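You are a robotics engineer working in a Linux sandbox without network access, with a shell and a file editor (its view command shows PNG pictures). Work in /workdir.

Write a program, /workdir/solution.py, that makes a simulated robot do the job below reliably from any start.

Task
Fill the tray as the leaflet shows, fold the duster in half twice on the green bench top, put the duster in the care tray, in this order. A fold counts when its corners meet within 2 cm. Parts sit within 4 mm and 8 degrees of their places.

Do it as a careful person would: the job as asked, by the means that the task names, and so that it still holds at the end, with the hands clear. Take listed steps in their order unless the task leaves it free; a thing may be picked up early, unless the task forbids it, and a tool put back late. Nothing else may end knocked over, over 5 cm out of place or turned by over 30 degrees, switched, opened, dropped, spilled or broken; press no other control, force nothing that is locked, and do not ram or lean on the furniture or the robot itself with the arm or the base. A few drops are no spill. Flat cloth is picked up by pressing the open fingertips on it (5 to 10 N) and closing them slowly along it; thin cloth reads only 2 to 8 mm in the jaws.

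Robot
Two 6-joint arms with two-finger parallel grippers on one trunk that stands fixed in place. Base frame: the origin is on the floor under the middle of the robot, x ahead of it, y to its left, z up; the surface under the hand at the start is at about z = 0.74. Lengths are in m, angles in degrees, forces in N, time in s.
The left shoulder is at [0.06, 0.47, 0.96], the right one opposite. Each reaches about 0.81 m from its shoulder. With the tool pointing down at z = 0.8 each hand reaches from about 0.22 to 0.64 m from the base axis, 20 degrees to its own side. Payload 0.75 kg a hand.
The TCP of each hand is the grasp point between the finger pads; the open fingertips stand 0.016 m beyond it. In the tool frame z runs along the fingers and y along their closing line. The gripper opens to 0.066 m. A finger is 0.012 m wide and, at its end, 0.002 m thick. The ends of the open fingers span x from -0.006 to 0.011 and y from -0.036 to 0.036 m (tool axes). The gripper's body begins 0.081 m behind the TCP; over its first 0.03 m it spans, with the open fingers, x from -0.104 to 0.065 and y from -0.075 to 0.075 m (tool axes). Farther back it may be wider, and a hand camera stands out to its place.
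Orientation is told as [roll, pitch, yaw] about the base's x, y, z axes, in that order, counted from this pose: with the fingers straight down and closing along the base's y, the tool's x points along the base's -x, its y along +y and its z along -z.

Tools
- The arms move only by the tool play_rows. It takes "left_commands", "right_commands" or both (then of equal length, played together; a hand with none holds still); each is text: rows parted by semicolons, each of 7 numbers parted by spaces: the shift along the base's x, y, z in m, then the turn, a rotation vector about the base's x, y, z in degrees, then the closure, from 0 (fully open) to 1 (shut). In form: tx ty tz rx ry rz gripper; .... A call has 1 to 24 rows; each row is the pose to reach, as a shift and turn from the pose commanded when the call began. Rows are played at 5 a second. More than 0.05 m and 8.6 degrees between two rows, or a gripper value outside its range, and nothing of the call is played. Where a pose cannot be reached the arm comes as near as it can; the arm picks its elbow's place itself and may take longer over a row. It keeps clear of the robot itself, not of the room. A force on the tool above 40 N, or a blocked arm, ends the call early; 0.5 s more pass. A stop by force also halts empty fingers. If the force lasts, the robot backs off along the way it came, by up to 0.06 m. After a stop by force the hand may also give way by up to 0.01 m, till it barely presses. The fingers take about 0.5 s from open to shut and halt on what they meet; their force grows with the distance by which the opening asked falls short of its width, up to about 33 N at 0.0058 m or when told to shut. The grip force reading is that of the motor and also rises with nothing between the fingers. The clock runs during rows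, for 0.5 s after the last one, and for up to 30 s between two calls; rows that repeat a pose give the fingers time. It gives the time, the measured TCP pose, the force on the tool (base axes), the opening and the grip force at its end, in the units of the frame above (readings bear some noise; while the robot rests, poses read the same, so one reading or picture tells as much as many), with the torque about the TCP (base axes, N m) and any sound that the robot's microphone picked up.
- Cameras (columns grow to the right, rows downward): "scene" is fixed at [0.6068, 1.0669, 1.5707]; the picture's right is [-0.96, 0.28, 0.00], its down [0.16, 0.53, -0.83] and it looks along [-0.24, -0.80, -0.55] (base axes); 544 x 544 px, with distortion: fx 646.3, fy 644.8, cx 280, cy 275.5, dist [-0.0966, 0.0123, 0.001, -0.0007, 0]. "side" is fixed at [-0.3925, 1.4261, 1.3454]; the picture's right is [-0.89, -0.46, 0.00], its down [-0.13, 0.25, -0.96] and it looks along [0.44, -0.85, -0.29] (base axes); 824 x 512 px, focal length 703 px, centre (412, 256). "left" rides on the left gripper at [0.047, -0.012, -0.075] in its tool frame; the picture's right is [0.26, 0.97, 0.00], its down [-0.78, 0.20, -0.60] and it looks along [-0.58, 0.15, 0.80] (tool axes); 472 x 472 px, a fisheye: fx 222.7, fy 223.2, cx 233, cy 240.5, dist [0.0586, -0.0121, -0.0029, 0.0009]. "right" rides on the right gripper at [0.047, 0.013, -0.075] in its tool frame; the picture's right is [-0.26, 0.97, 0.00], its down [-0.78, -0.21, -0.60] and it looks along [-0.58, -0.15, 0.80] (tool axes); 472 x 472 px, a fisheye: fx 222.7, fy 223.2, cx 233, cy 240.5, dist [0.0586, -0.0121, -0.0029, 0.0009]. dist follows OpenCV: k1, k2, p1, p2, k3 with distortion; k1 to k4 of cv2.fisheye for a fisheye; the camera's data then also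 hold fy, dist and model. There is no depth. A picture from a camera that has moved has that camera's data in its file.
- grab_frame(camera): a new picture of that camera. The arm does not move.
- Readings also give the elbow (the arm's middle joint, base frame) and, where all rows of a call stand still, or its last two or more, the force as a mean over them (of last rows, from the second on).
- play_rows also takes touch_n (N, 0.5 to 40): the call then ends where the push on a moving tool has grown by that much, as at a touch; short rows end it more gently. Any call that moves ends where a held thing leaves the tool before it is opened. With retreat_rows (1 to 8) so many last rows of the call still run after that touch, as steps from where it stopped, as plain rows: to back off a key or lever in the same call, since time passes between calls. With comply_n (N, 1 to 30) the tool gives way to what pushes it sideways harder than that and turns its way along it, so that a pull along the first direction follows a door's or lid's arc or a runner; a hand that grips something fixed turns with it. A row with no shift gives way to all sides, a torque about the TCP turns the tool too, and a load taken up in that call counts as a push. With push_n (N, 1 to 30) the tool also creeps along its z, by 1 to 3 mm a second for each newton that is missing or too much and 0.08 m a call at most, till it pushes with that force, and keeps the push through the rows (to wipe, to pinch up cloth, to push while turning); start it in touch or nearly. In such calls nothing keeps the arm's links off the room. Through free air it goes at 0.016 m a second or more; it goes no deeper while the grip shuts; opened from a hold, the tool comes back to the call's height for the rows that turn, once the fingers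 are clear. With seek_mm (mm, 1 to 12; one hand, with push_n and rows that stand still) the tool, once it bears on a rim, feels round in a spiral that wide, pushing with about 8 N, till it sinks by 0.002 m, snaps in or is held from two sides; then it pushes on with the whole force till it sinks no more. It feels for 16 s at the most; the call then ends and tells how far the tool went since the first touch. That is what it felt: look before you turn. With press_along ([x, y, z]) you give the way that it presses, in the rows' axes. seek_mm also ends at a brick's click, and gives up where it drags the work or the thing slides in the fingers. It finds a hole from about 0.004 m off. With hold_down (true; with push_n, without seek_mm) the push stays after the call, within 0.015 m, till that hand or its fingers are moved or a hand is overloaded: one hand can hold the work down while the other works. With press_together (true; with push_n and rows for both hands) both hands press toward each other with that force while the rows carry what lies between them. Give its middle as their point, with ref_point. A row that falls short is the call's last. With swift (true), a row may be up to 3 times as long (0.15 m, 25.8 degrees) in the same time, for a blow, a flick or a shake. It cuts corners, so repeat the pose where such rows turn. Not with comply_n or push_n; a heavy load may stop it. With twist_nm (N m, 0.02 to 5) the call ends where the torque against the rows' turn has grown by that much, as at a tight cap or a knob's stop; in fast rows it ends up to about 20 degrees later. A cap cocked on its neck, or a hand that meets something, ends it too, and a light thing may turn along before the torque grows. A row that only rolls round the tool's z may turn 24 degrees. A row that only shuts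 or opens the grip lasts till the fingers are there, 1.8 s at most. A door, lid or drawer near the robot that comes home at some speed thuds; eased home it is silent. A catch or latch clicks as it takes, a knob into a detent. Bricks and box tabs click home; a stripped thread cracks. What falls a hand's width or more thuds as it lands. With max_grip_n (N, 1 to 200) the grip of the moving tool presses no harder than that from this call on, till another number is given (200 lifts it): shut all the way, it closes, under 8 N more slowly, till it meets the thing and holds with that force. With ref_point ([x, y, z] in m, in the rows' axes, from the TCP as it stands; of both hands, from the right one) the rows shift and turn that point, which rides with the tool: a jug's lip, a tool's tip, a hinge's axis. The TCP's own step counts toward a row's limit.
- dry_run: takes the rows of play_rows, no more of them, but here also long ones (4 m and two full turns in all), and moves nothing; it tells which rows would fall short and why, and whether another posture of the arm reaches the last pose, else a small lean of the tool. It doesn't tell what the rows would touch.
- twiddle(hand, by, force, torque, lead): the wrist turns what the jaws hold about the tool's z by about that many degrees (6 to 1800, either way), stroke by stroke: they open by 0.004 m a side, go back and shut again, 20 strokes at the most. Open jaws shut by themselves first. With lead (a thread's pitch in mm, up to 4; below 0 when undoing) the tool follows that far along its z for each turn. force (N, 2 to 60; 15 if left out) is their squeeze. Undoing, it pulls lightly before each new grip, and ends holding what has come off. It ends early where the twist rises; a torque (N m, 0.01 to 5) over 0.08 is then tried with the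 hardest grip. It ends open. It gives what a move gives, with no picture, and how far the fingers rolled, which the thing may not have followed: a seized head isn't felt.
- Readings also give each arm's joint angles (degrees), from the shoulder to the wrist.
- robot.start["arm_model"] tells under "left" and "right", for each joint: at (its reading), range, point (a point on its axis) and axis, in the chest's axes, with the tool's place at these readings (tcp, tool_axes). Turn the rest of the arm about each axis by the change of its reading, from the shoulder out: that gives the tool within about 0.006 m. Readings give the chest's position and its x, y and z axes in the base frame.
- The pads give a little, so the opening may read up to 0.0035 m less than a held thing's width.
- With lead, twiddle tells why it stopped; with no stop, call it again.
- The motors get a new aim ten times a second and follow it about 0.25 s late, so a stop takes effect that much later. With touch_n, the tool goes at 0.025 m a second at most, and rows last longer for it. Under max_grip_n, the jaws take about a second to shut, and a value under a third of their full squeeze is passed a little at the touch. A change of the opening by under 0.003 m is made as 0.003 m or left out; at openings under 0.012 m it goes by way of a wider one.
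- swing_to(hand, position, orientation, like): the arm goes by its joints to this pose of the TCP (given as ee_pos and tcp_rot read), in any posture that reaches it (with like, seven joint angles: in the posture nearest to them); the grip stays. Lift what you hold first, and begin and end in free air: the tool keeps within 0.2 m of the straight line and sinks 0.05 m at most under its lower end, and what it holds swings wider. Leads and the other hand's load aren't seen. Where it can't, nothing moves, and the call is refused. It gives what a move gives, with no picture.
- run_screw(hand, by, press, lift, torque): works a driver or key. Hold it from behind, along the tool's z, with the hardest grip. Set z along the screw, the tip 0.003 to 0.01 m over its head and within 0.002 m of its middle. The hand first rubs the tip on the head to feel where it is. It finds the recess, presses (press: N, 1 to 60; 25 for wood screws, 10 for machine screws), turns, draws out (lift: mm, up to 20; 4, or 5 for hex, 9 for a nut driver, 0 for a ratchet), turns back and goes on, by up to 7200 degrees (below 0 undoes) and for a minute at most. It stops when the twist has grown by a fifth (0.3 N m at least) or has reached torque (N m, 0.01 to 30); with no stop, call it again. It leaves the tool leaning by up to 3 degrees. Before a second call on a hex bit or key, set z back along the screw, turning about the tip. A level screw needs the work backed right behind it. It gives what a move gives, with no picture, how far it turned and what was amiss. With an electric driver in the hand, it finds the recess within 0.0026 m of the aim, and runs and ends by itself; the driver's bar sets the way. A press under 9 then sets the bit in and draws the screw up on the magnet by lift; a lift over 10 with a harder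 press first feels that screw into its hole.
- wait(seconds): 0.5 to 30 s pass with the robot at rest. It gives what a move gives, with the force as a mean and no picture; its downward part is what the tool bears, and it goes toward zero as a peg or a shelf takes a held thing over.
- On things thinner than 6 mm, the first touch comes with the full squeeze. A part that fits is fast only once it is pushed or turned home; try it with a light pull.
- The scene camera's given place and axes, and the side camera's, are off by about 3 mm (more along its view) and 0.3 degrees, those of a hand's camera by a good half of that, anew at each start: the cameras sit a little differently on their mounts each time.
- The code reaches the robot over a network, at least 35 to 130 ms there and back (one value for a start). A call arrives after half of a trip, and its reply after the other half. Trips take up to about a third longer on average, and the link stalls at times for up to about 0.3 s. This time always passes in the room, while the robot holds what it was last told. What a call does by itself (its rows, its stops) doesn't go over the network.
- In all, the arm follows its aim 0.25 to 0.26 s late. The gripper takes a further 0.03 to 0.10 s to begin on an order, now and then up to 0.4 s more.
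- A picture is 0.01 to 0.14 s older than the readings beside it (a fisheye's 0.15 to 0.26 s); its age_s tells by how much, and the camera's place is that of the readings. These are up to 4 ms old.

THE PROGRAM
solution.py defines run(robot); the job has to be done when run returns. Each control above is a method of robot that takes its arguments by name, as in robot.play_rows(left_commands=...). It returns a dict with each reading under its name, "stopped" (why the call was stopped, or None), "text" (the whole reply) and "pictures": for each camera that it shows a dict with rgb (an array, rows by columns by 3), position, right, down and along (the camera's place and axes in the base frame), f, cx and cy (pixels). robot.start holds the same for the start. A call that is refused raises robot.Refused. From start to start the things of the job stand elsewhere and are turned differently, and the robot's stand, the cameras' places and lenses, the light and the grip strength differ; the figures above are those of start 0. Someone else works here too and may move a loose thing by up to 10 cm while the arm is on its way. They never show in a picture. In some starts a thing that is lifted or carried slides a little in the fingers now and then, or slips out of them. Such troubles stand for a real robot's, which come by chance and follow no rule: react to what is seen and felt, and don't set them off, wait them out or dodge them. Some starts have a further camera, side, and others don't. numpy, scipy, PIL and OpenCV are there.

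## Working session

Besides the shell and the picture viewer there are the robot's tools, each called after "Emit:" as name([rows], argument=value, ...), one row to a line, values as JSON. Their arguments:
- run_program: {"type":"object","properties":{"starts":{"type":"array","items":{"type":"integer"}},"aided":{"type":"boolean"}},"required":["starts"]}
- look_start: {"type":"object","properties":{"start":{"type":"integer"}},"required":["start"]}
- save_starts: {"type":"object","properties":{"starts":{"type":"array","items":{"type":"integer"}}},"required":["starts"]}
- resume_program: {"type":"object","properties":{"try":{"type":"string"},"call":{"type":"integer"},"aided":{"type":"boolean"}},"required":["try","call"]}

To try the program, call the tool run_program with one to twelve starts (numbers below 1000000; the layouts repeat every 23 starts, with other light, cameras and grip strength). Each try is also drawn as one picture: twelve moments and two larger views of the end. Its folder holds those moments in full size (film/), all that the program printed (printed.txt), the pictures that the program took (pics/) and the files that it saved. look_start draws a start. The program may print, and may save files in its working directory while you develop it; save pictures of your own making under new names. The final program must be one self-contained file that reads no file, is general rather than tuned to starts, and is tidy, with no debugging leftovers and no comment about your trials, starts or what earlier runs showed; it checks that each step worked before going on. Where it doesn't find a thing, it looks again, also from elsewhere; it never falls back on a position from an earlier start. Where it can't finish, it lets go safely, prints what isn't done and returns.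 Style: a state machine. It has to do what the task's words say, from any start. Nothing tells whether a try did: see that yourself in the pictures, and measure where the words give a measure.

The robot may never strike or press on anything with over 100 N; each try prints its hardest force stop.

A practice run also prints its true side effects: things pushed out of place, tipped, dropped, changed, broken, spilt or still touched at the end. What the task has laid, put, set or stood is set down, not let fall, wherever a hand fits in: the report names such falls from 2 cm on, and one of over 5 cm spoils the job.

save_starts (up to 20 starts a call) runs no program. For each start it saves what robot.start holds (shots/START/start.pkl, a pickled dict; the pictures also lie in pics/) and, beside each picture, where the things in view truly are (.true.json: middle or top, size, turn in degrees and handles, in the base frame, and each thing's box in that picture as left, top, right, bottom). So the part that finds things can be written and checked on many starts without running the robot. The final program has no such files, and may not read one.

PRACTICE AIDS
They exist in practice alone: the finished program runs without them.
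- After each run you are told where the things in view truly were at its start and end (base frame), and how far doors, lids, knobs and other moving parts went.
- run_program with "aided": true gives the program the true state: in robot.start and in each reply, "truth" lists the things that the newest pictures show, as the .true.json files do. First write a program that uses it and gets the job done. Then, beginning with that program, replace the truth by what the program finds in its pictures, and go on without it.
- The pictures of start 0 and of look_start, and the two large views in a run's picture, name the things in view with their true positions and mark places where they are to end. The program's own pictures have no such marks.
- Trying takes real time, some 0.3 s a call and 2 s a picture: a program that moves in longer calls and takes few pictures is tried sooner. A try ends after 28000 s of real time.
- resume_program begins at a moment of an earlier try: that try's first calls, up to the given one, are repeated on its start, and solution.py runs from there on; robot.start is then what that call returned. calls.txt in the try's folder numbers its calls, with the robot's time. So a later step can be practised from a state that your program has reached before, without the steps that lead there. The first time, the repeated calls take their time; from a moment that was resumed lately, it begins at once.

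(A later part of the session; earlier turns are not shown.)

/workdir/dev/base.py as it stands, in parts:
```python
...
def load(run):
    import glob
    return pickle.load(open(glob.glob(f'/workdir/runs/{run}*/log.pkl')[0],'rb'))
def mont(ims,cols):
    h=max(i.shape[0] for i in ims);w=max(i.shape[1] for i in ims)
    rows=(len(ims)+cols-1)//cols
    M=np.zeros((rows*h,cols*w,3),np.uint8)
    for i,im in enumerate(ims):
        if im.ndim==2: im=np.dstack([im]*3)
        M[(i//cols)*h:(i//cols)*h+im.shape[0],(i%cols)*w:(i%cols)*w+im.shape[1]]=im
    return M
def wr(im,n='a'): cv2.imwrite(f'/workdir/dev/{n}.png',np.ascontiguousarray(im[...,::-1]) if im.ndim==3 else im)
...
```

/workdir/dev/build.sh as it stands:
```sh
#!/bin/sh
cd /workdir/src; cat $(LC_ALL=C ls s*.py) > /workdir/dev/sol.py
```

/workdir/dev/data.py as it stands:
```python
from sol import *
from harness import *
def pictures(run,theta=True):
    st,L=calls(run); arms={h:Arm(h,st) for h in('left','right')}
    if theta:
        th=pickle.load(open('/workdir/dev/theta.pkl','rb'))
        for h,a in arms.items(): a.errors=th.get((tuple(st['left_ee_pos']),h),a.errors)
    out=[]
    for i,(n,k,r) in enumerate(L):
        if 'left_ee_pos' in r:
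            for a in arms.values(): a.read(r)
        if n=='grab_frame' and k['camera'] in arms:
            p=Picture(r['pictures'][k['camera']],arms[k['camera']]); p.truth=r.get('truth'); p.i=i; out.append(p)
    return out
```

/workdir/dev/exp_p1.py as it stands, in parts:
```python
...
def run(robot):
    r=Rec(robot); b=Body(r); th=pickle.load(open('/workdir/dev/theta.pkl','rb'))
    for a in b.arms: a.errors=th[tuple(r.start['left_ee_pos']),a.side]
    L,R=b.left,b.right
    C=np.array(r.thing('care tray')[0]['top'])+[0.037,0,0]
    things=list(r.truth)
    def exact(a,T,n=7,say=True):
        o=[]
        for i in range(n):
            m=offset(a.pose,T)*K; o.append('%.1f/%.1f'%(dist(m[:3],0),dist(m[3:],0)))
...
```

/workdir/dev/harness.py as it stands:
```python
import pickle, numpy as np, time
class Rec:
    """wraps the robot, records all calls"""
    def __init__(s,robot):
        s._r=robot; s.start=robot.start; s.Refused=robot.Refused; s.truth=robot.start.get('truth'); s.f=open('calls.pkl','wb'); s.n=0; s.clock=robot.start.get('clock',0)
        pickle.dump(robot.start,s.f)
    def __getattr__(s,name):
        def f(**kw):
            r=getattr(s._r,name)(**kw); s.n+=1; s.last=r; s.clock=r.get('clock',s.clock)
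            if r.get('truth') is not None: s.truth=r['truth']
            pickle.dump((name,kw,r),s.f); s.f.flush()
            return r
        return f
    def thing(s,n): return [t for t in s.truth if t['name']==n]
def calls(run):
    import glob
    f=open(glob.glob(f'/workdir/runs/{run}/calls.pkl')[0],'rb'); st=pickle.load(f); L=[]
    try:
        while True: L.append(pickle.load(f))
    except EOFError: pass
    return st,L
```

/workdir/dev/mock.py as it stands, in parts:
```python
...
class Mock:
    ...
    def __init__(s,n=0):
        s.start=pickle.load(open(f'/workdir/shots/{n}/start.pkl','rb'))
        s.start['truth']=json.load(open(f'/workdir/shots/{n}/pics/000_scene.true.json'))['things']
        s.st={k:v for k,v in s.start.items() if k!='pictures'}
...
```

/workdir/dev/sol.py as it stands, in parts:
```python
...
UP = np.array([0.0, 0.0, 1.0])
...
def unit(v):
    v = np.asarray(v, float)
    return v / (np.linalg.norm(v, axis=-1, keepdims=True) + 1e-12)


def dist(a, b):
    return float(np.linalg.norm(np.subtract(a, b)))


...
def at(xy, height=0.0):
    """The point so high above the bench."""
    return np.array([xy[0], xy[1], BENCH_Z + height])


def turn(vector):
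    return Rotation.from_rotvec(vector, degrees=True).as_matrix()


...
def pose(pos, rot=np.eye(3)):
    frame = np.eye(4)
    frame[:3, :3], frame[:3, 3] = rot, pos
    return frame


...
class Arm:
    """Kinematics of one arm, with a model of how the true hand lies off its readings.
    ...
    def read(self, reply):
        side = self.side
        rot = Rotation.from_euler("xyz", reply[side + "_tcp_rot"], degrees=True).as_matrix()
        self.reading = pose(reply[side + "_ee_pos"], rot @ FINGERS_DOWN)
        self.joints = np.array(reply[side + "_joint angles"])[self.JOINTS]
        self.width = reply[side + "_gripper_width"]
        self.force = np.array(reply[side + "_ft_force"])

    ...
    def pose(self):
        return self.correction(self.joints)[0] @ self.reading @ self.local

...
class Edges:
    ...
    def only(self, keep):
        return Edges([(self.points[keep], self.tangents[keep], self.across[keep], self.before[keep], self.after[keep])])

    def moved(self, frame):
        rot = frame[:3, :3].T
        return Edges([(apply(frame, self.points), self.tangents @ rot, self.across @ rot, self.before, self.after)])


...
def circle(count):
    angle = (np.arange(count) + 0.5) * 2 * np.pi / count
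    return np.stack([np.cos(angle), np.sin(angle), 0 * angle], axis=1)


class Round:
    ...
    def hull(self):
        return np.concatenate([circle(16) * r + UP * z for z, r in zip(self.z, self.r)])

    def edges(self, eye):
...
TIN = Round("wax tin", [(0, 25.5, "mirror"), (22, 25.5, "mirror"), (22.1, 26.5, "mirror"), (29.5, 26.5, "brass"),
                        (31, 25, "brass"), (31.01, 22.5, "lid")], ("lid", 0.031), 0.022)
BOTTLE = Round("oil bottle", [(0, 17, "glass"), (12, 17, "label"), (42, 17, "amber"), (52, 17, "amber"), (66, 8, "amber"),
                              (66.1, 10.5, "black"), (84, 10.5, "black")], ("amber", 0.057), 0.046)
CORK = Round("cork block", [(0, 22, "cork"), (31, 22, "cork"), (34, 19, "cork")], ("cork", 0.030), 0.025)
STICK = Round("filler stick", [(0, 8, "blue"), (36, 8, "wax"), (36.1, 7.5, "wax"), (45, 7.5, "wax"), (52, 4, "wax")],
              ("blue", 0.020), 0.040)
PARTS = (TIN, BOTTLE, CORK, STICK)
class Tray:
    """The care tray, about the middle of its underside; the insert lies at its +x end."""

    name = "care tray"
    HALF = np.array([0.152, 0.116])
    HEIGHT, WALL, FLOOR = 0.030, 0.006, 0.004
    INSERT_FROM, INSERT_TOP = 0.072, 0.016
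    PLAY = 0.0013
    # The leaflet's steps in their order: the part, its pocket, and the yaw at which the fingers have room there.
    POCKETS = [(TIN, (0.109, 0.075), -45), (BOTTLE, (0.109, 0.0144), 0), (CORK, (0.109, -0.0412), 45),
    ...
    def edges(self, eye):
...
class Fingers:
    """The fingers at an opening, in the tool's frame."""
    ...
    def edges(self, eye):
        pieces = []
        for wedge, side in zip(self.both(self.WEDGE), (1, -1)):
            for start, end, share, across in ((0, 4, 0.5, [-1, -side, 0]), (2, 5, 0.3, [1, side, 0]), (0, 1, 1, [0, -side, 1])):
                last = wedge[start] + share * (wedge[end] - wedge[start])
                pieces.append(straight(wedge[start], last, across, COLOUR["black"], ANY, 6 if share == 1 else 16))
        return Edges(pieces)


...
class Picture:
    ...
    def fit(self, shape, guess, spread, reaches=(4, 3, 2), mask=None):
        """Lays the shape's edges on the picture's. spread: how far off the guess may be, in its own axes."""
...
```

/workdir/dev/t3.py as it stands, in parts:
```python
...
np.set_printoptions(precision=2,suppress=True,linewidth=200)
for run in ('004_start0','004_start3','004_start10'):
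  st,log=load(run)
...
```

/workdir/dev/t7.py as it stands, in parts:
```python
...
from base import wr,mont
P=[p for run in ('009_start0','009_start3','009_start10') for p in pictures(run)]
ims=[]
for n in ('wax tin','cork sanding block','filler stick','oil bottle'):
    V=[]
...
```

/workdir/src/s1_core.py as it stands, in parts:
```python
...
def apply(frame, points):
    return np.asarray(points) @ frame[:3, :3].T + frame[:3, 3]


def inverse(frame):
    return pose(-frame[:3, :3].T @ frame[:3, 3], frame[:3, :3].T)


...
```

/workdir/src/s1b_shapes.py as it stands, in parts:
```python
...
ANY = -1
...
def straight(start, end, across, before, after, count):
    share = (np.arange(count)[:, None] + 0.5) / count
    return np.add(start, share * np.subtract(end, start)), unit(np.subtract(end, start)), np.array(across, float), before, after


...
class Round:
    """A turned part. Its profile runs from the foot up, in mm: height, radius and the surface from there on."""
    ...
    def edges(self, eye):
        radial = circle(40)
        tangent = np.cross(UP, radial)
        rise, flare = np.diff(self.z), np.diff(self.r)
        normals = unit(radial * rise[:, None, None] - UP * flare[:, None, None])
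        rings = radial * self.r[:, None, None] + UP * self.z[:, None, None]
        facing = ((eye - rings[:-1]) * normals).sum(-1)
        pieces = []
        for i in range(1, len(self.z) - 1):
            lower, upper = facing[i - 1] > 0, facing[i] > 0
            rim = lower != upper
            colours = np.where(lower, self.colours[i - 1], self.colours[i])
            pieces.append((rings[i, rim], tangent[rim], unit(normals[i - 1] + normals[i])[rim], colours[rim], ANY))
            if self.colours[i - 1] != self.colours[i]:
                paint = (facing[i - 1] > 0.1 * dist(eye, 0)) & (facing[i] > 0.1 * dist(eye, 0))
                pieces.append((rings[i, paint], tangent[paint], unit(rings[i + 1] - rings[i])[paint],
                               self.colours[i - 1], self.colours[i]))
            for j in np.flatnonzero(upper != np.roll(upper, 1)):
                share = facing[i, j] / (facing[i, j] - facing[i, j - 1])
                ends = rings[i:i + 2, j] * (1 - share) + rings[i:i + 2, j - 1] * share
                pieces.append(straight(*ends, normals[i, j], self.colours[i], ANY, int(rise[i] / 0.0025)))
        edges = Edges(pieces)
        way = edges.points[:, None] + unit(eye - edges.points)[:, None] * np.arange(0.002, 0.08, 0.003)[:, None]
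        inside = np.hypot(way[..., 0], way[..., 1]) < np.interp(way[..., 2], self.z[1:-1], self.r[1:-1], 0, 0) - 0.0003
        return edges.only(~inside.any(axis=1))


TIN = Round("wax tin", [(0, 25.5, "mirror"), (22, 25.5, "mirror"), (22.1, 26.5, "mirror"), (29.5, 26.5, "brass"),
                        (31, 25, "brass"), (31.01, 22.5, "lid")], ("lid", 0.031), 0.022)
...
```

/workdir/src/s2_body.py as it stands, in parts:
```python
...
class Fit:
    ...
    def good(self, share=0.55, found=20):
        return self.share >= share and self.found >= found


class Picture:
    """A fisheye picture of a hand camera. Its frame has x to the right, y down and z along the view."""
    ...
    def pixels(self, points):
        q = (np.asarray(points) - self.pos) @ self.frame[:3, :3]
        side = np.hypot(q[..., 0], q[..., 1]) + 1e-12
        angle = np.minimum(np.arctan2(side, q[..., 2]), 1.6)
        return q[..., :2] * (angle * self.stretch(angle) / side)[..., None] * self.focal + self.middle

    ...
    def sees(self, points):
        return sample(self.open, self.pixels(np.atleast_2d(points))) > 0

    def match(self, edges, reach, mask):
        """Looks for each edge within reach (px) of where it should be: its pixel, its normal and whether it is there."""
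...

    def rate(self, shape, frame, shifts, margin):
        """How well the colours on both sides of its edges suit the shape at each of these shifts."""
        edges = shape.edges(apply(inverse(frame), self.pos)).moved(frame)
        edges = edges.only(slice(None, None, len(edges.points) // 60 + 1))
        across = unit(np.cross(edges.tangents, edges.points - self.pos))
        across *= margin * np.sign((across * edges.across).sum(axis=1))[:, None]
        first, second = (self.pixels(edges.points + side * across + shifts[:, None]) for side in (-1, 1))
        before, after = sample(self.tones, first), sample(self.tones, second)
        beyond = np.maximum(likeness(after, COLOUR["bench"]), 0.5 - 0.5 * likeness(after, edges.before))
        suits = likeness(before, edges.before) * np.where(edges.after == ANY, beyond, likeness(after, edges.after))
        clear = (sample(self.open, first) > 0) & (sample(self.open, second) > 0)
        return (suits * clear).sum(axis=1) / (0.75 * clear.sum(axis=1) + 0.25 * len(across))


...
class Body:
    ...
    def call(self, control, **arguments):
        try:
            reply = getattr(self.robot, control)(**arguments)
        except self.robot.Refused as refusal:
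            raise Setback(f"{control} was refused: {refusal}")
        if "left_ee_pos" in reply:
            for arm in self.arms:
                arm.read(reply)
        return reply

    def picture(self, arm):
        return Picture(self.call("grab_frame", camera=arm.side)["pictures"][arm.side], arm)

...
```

View /workdir/dev/a.png

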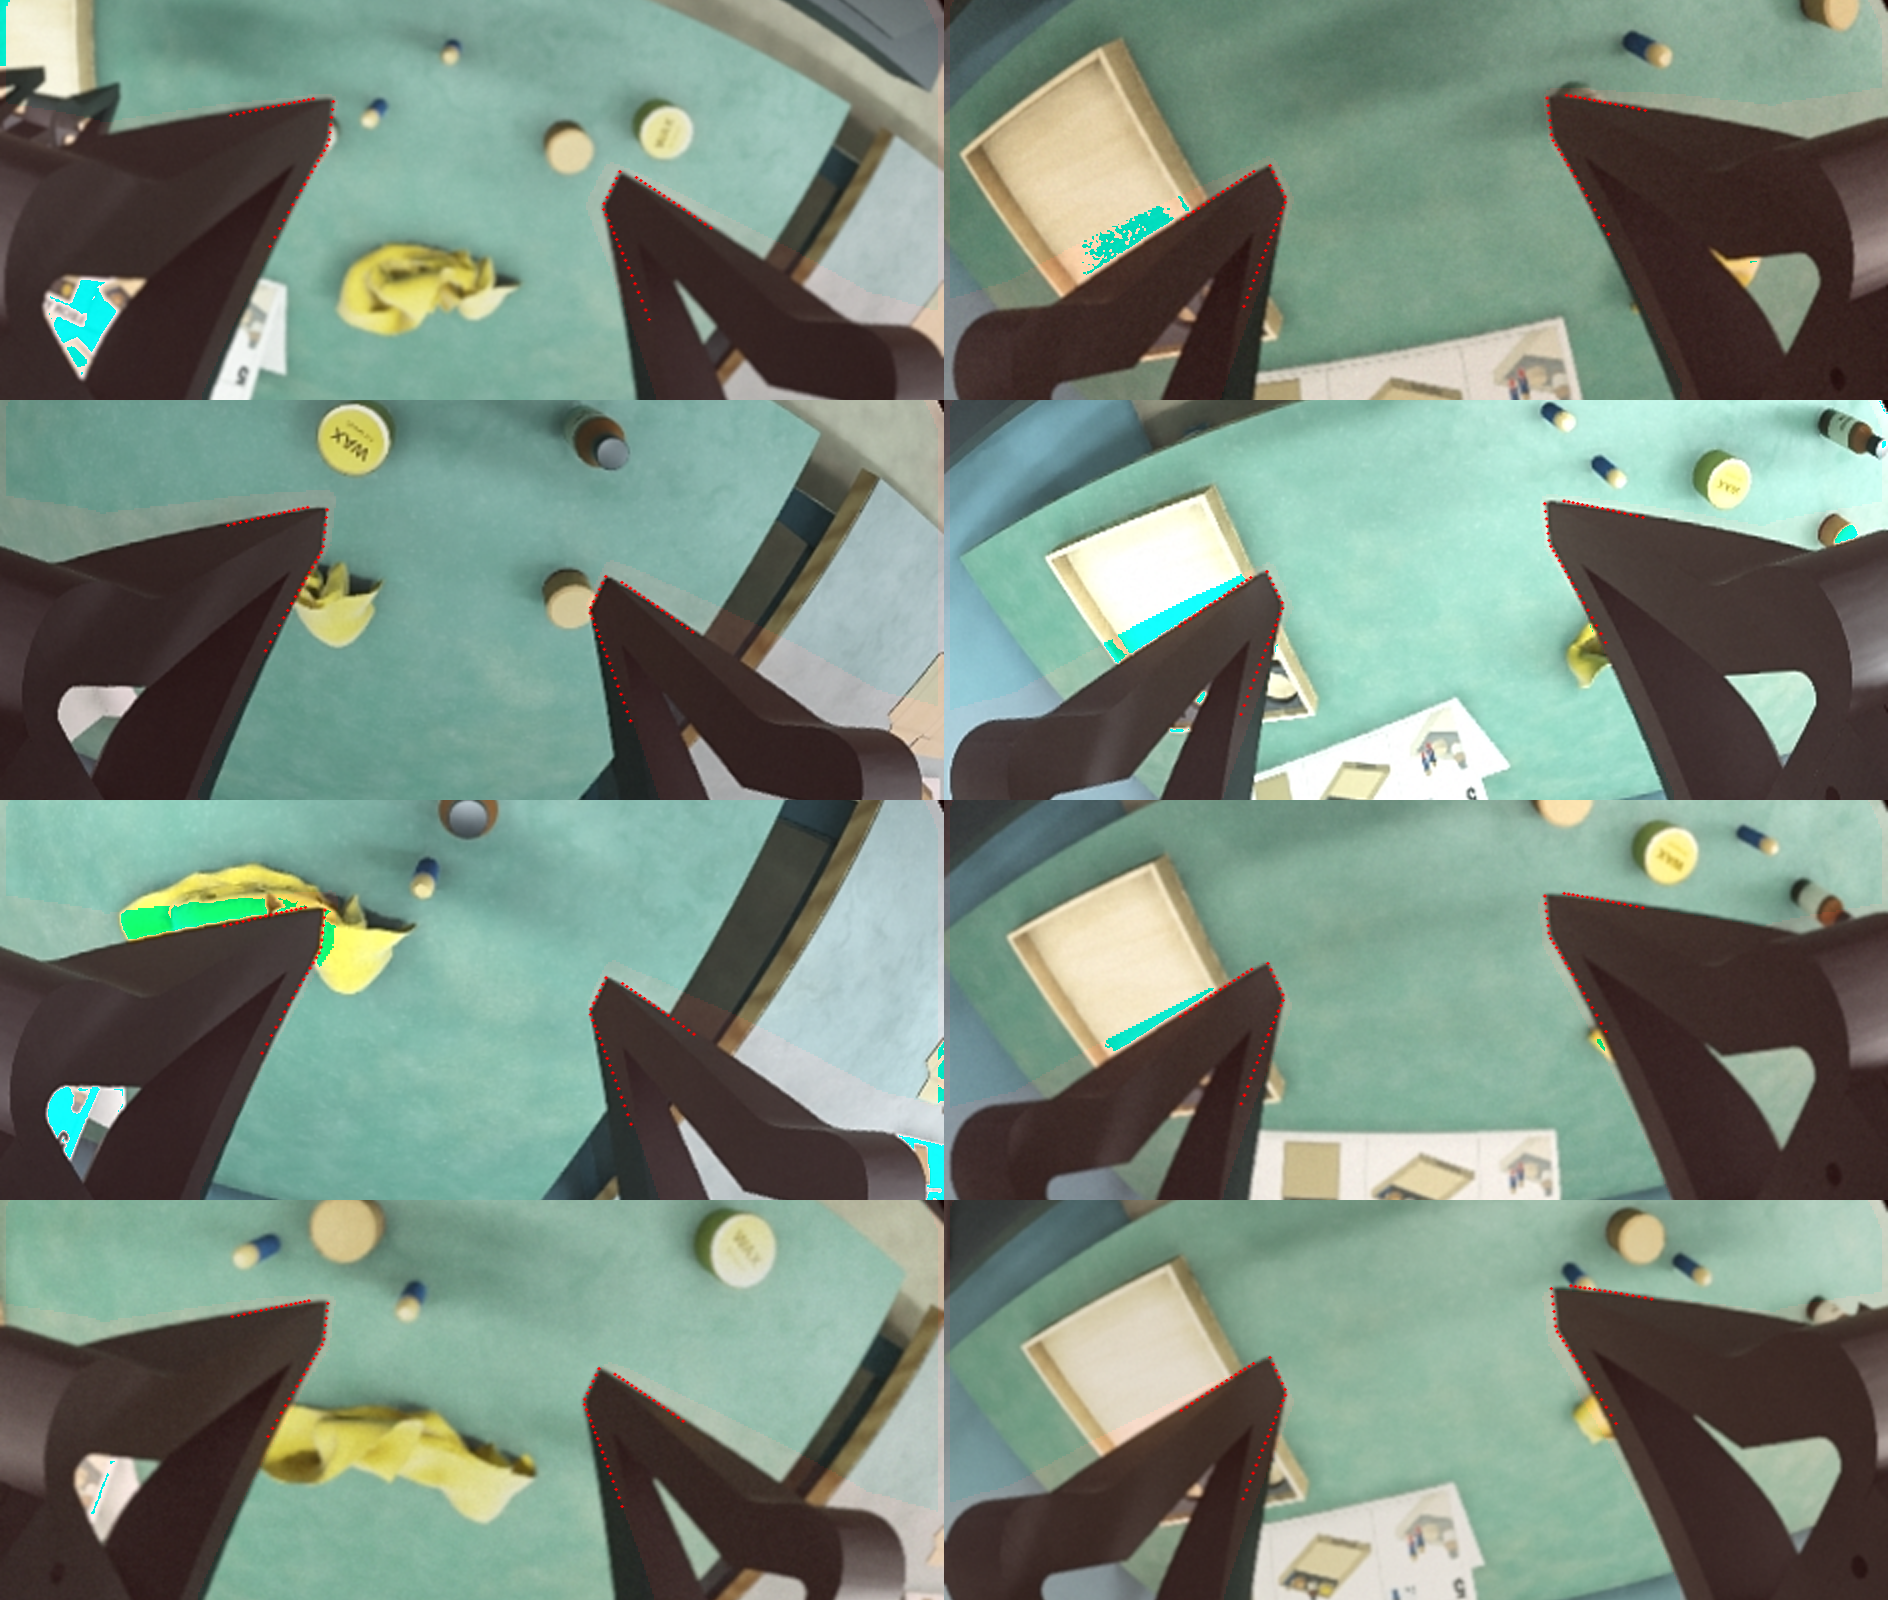

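```bash
cd /workdir/dev; cat > t8.py <<'E'
from data import *
from base import wr,mont
np.set_printoptions(precision=2,suppress=True,linewidth=200)
def start_pics(n):
    st=pickle.load(open(f'/workdir/shots/{n}/start.pkl','rb'))
    return [Picture(st['pictures'][h],Arm(h,st)) for h in('left','right')]
P=[p for n in range(40) for p in start_pics(n)]
W=Fingers.WEDGE; W[4,0]=-0.007; W[6,0]=-0.007
idx=[(0,0),(0,2),(1,0),(1,2),(4,0),(4,1),(2,0),(5,0)]
for it in range(4):
    A=[];Y=[];S=[];sh_=[]
    for p in P:
        sh=Fingers(p.width); f=p.fit(sh,p.hand,[0.003]*3+[0.01]*3,(10,6,3,2),p.whole); S.append(apply(inverse(p.hand),f.pos)); sh_.append(f.share)
        e=sh.edges(0).moved(f.frame); t,n,ok=p.match(e,2,p.whole); u=p.pixels(e.points); m=((t-u)*n).sum(1); J=[]
        for i in idx:
            W[i]+=1e-4; J.append(((p.pixels(sh.edges(0).moved(f.frame).points)-u)*n).sum(1)*10); W[i]-=1e-4
        ok&=abs(m)<2.5; A.append(np.array(J).T[ok]); Y.append(m[ok])
    A=np.vstack(A+[np.eye(len(idx))*3]); Y=np.concatenate(Y+[np.zeros(len(idx))]); x=np.linalg.lstsq(A,Y,rcond=None)[0]
    for i,v in zip(idx,x): W[i]+=v/1000
    print(x,np.median(abs(Y)),np.mean(S,0)*1000,np.std(S,0)*1000,np.sort(sh_)[:5]); 
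    if it<3: W+=np.mean(S,0)*[1,0,1]
print(W*1000)
E
python3 t8.py 2>&1 | grep -v Warn
```

```text
[-0.21 -0.18  0.   -0.26 -2.87  0.83 -0.43  2.96] 0.3289249479898275 [0.08 0.01 0.72] [1.57 1.19 1.81] [0.49 0.7  0.7  0.7  0.71]
[ 0.04 -0.12 -0.   -0.09 -3.49  1.07 -0.01  0.24] 0.22229909258191408 [-0.05  0.02  0.05] [1.56 1.2  1.79] [0.49 0.79 0.79 0.8  0.8 ]
[ 0.12 -0.04 -0.   -0.03 -3.76  1.17  0.02  0.03] 0.22876202055780404 [-0.03  0.02  0.02] [1.57 1.21 1.8 ] [0.34 0.8  0.83 0.83 0.83]
[ 0.29 -0.03 -0.   -0.05 -4.35  1.3   0.01  0.04] 0.22990821940550857 [-0.02  0.02  0.03] [1.58 1.23 1.8 ] [0.57 0.87 0.87 0.88 0.88]
[[ -1.76   0.    16.42]
 [  9.     0.    16.36]
 [  7.59   4.    16.79]
 [ 36.     0.   -59.21]
 [-21.47   4.37 -59.21]
 [ 23.28  35.   -59.21]
 [ -7.    35.   -59.21]]
```

```bash
cd /workdir/src; python3 - <<'E'
s=open('s1b_shapes.py').read()
a=s.index('    WEDGE = '); b=s.index('    KNUCKLE')
s=s[:a]+'''    WEDGE = np.array([[-2, 0, 16.4], [9, 0, 16.4], [7.6, 4, 16.8], [36, 0, -59], [-10, 1, -59], [23.3, 35, -59], [-10, 35, -59]]) / 1000
'''+s[b:]
s=s.replace("(0, 4, 0.5, [-1","(0, 4, 0.35, [-1")
open('s1b_shapes.py','w').write(s)
s=open('s2_body.py').read()
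s=s.replace('''    def rate(self''','''    def camera_shift(self):
        """How far the camera sits off its stated place, as the open fingers show it; None if they don't."""
        fit = self.fit(Fingers(self.width), self.hand, [0.003] * 3 + [0.01] * 3, (10, 6, 3, 2), self.whole)
        return self.arm.camera_shift - apply(inverse(self.hand), fit.pos) if fit.good(0.75) else None

    def rate(self''')
open('s2_body.py','w').write(s)
E
cd /workdir/dev; ./build.sh; cat > data.py <<'E'
from sol import *
from harness import *
import base
NAME={'wax tin':TIN,'oil bottle':BOTTLE,'cork sanding block':CORK,'filler stick':STICK}
def pictures(run,theta=True,shift=False):
    st,L=base.load(run) if run.startswith('004') else calls(run)
    arms={h:Arm(h,st) for h in('left','right')}
    for h,a in arms.items():
        s=Picture(st['pictures'][h],a).camera_shift()
        if shift and s is not None: a.camera_shift=s
    if theta:
        th=pickle.load(open('/workdir/dev/theta.pkl','rb'))
        for h,a in arms.items(): a.errors=th.get((tuple(st['left_ee_pos']),h),a.errors)
    for i,(n,k,r) in enumerate(L):
        if 'left_ee_pos' in r:
            for a in arms.values(): a.read(r)
        if n=='grab_frame' and k['camera'] in arms:
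            p=Picture(r['pictures'][k['camera']],arms[k['camera']]); p.truth=r.get('truth'); p.i=i; yield p
def true_parts(p):
    return [(NAME[t['name']],pose(np.array(t['centre'])-UP*NAME[t['name']].height/2)) for t in p.truth if t['name'] in NAME and t['tilt']<2]
def true_tray(p):
    for t in p.truth:
        if t['name']=='care tray' and 'centre' in t and t['tilt']<1 and t['centre'][2]<0.757: return pose(at(t['centre']),turn(UP*(t['yaw']+90)))
def draw(p,fits,k=2,gamma=0.8):
    im=cv2.resize(np.uint8(255*(p.rgb/255)**gamma),None,fx=k,fy=k,interpolation=cv2.INTER_CUBIC)
    for f in fits:
        e=f.shape.edges(apply(inverse(f.frame),p.pos)).moved(f.frame); e=e.only(p.sees(e.points))
        if not len(e.points): continue
        t,n,ok=p.match(e,2,p.open); u=p.pixels(e.points); ok&=abs(((t-u)*n).sum(1))<1
        for x,o in zip(u,ok): cv2.circle(im,tuple(np.int32((x*k+(k-1)/2)*8)),5+k,(255,0,0) if o else (0,0,255),-1,cv2.LINE_AA,3)
    return im
def crop(p,f,S=300):
    c=apply(f.frame,UP*f.shape.height/2); u=p.pixels(c); h=int(max(f.shape.radius,f.shape.height/2)*1.35/dist(c,p.pos)*230); k=max(2,int(S/2/h))
    im=np.pad(draw(p,[f],k),((h*k,h*k),(h*k,h*k),(0,0))); x,y=np.clip(np.int32(u*k),0,471*k); im=cv2.resize(im[y:y+2*h*k,x:x+2*h*k],(S,S),interpolation=cv2.INTER_AREA)
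    cv2.putText(im,f'{p.i} {f.share:.2f} {f.found}',(2,14),0,0.5,(255,0,255),2); return im
E
cat > t9.py <<'E'
from data import *
from base import wr,mont
np.set_printoptions(precision=2,suppress=True,linewidth=200)
V={s:[] for s in PARTS}
for run in ('009_start0','009_start3','009_start10','004_start0','004_start3','004_start10'):
  for p in pictures(run):
    for s,T in true_parts(p):
        d=dist(T[:3,3],p.pos)
        if d<0.3 and T[2,3]<0.742 and p.sees(apply(T,s.hull())).mean()>0.85:
            f=p.fit(s,T,[0.002,0.002,0.0015,0.7,0.7,0.01],(5,3,2)); V[s].append((d,p,f,T)); p.tones=p.tones.astype(np.float16); p.tones=p.tones.astype(np.float32)
    
for s,L in V.items():
    print(s.name,len(L),np.percentile([f.share for d,p,f,T in L],[5,25,50,75]))
    # profile refinement: joint with poses, by marginalising the pose
    rings=list(range(1,len(s.z)-1))
    for it in range(3):
        A=[];Y=[]
        for d,p,f,T in L:
            f=p.fit(s,f.frame,[0.002,0.002,0.0015,0.7,0.7,0.01],(2,)) if it else f
            if f.share<0.35: continue
            own=s.edges(apply(inverse(f.frame),p.pos)); own=own.only(p.sees(apply(f.frame,own.points))); e=own.moved(f.frame)
            t,n,ok=p.match(e,3,p.open); u=p.pixels(e.points); m=((t-u)*n).sum(1)
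            G=np.stack([((p.pixels(e.points+1e-5*v)-u)*n).sum(1)*100 for v in np.eye(3)],1)  # px per mm
            Wt=np.stack([np.interp(own.points[:,2],s.z[1:-1]+np.arange(len(rings))*1e-9,np.eye(len(rings))[k]) for k in range(len(rings))],1)
            rad=(unit(own.points*[1,1,0])*G).sum(1); onring=Wt.max(1)>0.999
            J=np.hstack([Wt*rad[:,None],Wt*(G[:,2]*onring)[:,None]])
            w=ok/np.sqrt(1+(m/1.0)**2)/0.7; Jp=np.hstack([G,np.radians(np.cross(own.points*1000,G))[:,:2]])*w[:,None]*[1.5,1.5,1.0,0.5,0.5]
            m=m+G@(f.pos-T[:3,3])*1000
            Ci=np.linalg.inv(np.linalg.cholesky(np.eye(len(m))+Jp@Jp.T)); A.append(Ci@(J*w[:,None])); Y.append(Ci@(m*w))
        k=len(rings); pr=np.ones(2*k)*1.0; pr[k]=100; pr[-1]=100
        x=np.linalg.lstsq(np.vstack(A+[np.diag(pr)]),np.concatenate(Y+[np.zeros(2*k)]),rcond=None)[0]
        break
    print('  z',s.z[1:-1]*1000,'\n dz',x[k:],'\n  r',s.r[1:-1]*1000,'\n dr',x[:k])
ims=[]
for s,L in V.items():
    L.sort(key=lambda v:v[0]); ims+=[crop(p,f,320) for d,p,f,T in [L[i] for i in (0,3,6,len(L)//2,-1)]]
wr(mont(ims,5))
E
python3 t9.py 2>&1 | grep -v Warn
```

```text
wax tin 59 [0.   0.14 0.65 0.74]
  z [ 0.   22.   22.1  29.5  31.   31.01] 
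 dz [-0.    1.17 -1.83  0.48  0.29  0.  ] 
  r [25.5 25.5 26.5 26.5 25.  22.5] 
 dr [ 0.46  0.39 -0.15 -0.05  0.12  0.39]
oil bottle 40 [0.44 0.53 0.67 0.77]
  z [ 0.  12.  42.  52.  66.  66.1 84. ] 
 dz [-0.    3.06  1.94  0.79  0.    1.12  0.  ] 
  r [17.  17.  17.  17.   8.  10.5 10.5] 
 dr [-0.37  0.18 -0.18 -0.22  1.52 -0.41 -0.34]
cork block 58 [0.62 0.8  0.88 0.97]
  z [ 0. 31. 34.] 
 dz [ 0.   -0.42  0.  ] 
  r [22. 22. 19.] 
 dr [-0.28  0.05 -0.23]
filler stick 152 [0.55 0.8  0.86 0.93]
  z [ 0.  36.  36.1 45.  52. ] 
 dz [ 0.    1.09  0.4   0.1  -0.01] 
  r [8.  8.  7.5 7.5 4. ] 
 dr [-0.07 -0.16 -0.01 -0.05 -0.25]
```

View /workdir/dev/a.png

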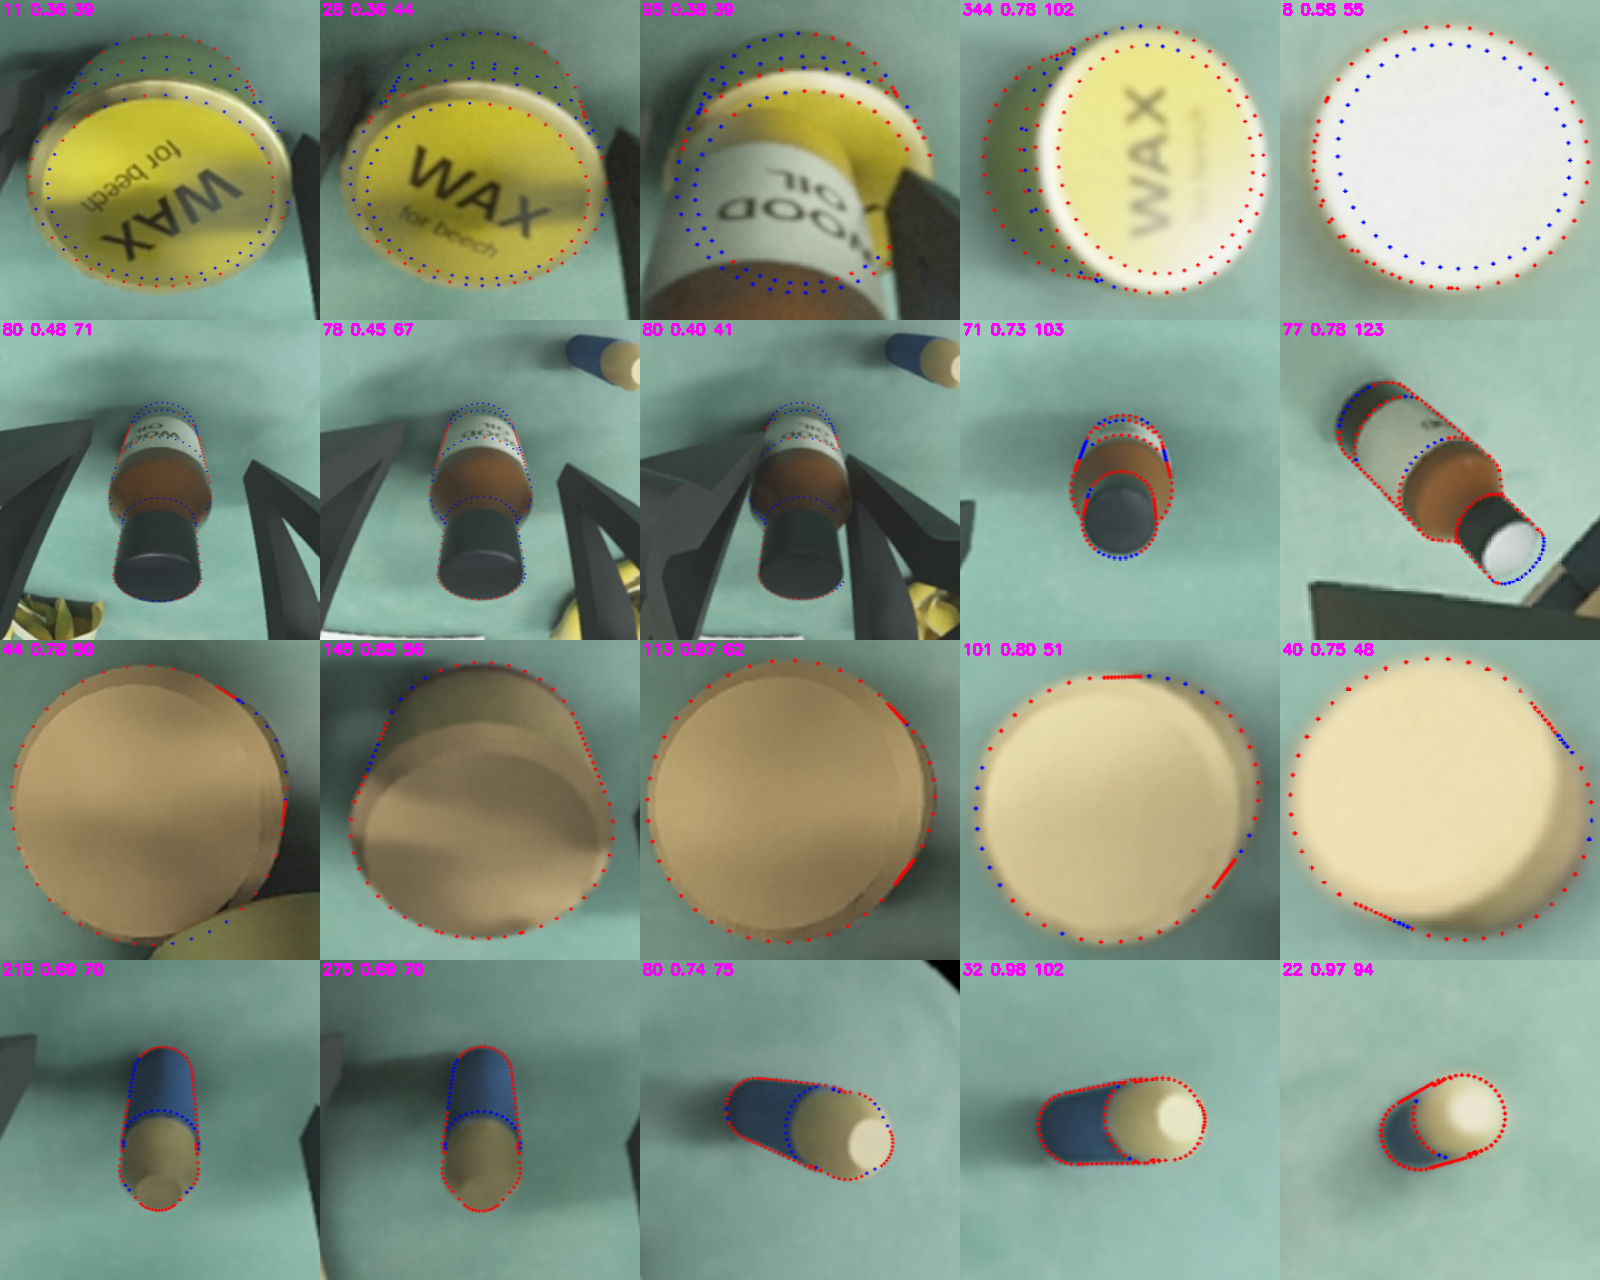

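```bash
cd /workdir/src; python3 - <<'E'
s=open('s1b_shapes.py').read()
a=s.index('TIN = Round'); b=s.index('PARTS =')
s=s[:a]+'''TIN = Round("wax tin", [(0, 26, "mirror"), (29.8, 26.3, "brass"), (31, 25, "brass"), (31, 23, "lid")], ("lid", 0.031), 0.022)
BOTTLE = Round("oil bottle", [(0, 16.8, "glass"), (16, 17, "label"), (46, 17, "amber"), (54, 16.8, "amber"), (68, 9.5, "black"),
                              (68.1, 10.2, "black"), (84, 10.2, "black")], ("amber", 0.057), 0.046)
CORK = Round("cork block", [(0, 21.8, "cork"), (30.5, 22, "cork"), (34, 18.8, "cork")], ("cork", 0.030), 0.025)
STICK = Round("filler stick", [(0, 7.9, "blue"), (38, 7.8, "wax"), (45, 7.4, "wax"), (52, 3.8, "wax")], ("blue", 0.020), 0.040)
'''+s[b:]
s=s.replace('''                pieces.append(straight(*ends, normals[i, j], self.colours[i], ANY, int(rise[i] / 0.0025)))''','''                length = dist(np.cross(ends[1] - ends[0], unit(eye)), 0)
                pieces.append(straight(*ends, normals[i, j], self.colours[i], ANY, int(length / 0.002)))''')
open('s1b_shapes.py','w').write(s)
E
cd ../dev; ./build.sh; cat > t9.py <<'E'
from data import *
from base import wr,mont
np.set_printoptions(precision=2,suppress=True,linewidth=200)
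V={s:[] for s in PARTS}
SP=[0.002,0.002,0.0015,0.7,0.7,0.01]
for run in ('009_start0','009_start3','009_start10','004_start0','004_start3','004_start10'):
  for p in pictures(run):
    for s,T in true_parts(p):
        d=dist(T[:3,3],p.pos)
        if d<0.3 and T[2,3]<0.742 and p.sees(apply(T,s.hull())).mean()>0.75:
            f=p.fit(s,T,SP,(6,4,3,2))
            if f.share>0.4 and (d<0.22 or np.random.rand()<0.4): V[s].append([d,p,f,T])
for s,L in V.items():
    rings=list(range(1,len(s.z)-1)); k=len(rings)
    for it in range(4):
        A=[];Y=[]
        for v in L:
            d,p,f,T=v; f=v[2]=p.fit(s,T,SP,(6,4,3,2))
            if f.share<0.35: continue
            own=s.edges(apply(inverse(f.frame),p.pos)); own=own.only(p.sees(apply(f.frame,own.points))); e=own.moved(f.frame)
            t,n,ok=p.match(e,3,p.open); u=p.pixels(e.points); m=((t-u)*n).sum(1)
            G=np.stack([((p.pixels(e.points+1e-5*v)-u)*n).sum(1)*100 for v in np.eye(3)],1)  # px per mm
            key=s.z[1:-1]+(0.03-s.r[1:-1])*1e-3; kk=own.points[:,2]+(0.03-np.hypot(*own.points[:,:2].T))*1e-3
            Wt=np.stack([np.interp(kk,key,np.eye(k)[j]) for j in range(k)],1)
            rad=(unit(own.points*[1,1,0])*G).sum(1); onring=Wt.max(1)>0.999
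            J=np.hstack([Wt*rad[:,None],Wt*(G[:,2]*onring)[:,None]])
            w=ok/np.sqrt(1+(m/1.0)**2)/0.7; Jp=np.hstack([G,np.radians(np.cross(own.points*1000,G))[:,:2]])*w[:,None]*[1.5,1.5,1.5,0.5,0.5]
            m=m+G@(f.pos-T[:3,3])*1000
            Ci=np.linalg.inv(np.linalg.cholesky(np.eye(len(m))+Jp@Jp.T)); A.append(Ci@(J*w[:,None])); Y.append(Ci@(m*w))
        pr=np.ones(2*k)*4.0; pr[k]=1000; pr[-1]=1000
        if s is TIN: pr[-2]=1000
        x=np.linalg.lstsq(np.vstack(A+[np.diag(pr)]),np.concatenate(Y+[np.zeros(2*k)]),rcond=None)[0]
        s.z[1:-1]+=x[k:]/1000; s.r[1:-1]+=x[:k]/1000; s.z[:]=np.maximum.accumulate(s.z)
    print(s.name,len(L),np.percentile([f.share for d,p,f,T in L],[5,25,50,75]))
    print('  z',s.z[1:-1]*1000,'\n  r',s.r[1:-1]*1000,abs(x).max())
ims=[]
for s,L in V.items():
    L.sort(key=lambda v:v[0]); ims+=[crop(p,f,320) for d,p,f,T in [L[i] for i in (0,3,6,len(L)//2,-1)]]
wr(mont(ims,5))
E
python3 t9.py 2>&1 | grep -v Warn
```

```text
wax tin 33 [0.58 0.8  0.85 0.92]
  z [ 0.   30.54 31.   31.  ] 
  r [26.2  26.38 25.86 23.13] 0.018626260596812414
oil bottle 29 [0.73 0.78 0.84 0.87]
  z [ 0.   18.1  48.29 55.66 70.16 70.31 84.  ] 
  r [16.66 17.5  17.17 16.63 10.26 10.28 10.24] 0.2578880397446951
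cork block 43 [0.67 0.78 0.88 0.96]
  z [ 0.   29.87 34.  ] 
  r [21.57 22.17 18.25] 0.07286498408629313
filler stick 95 [0.78 0.9  0.96 0.97]
  z [ 0.   37.65 45.95 52.  ] 
  r [7.94 7.78 7.36 3.59] 0.12496040786533853
```

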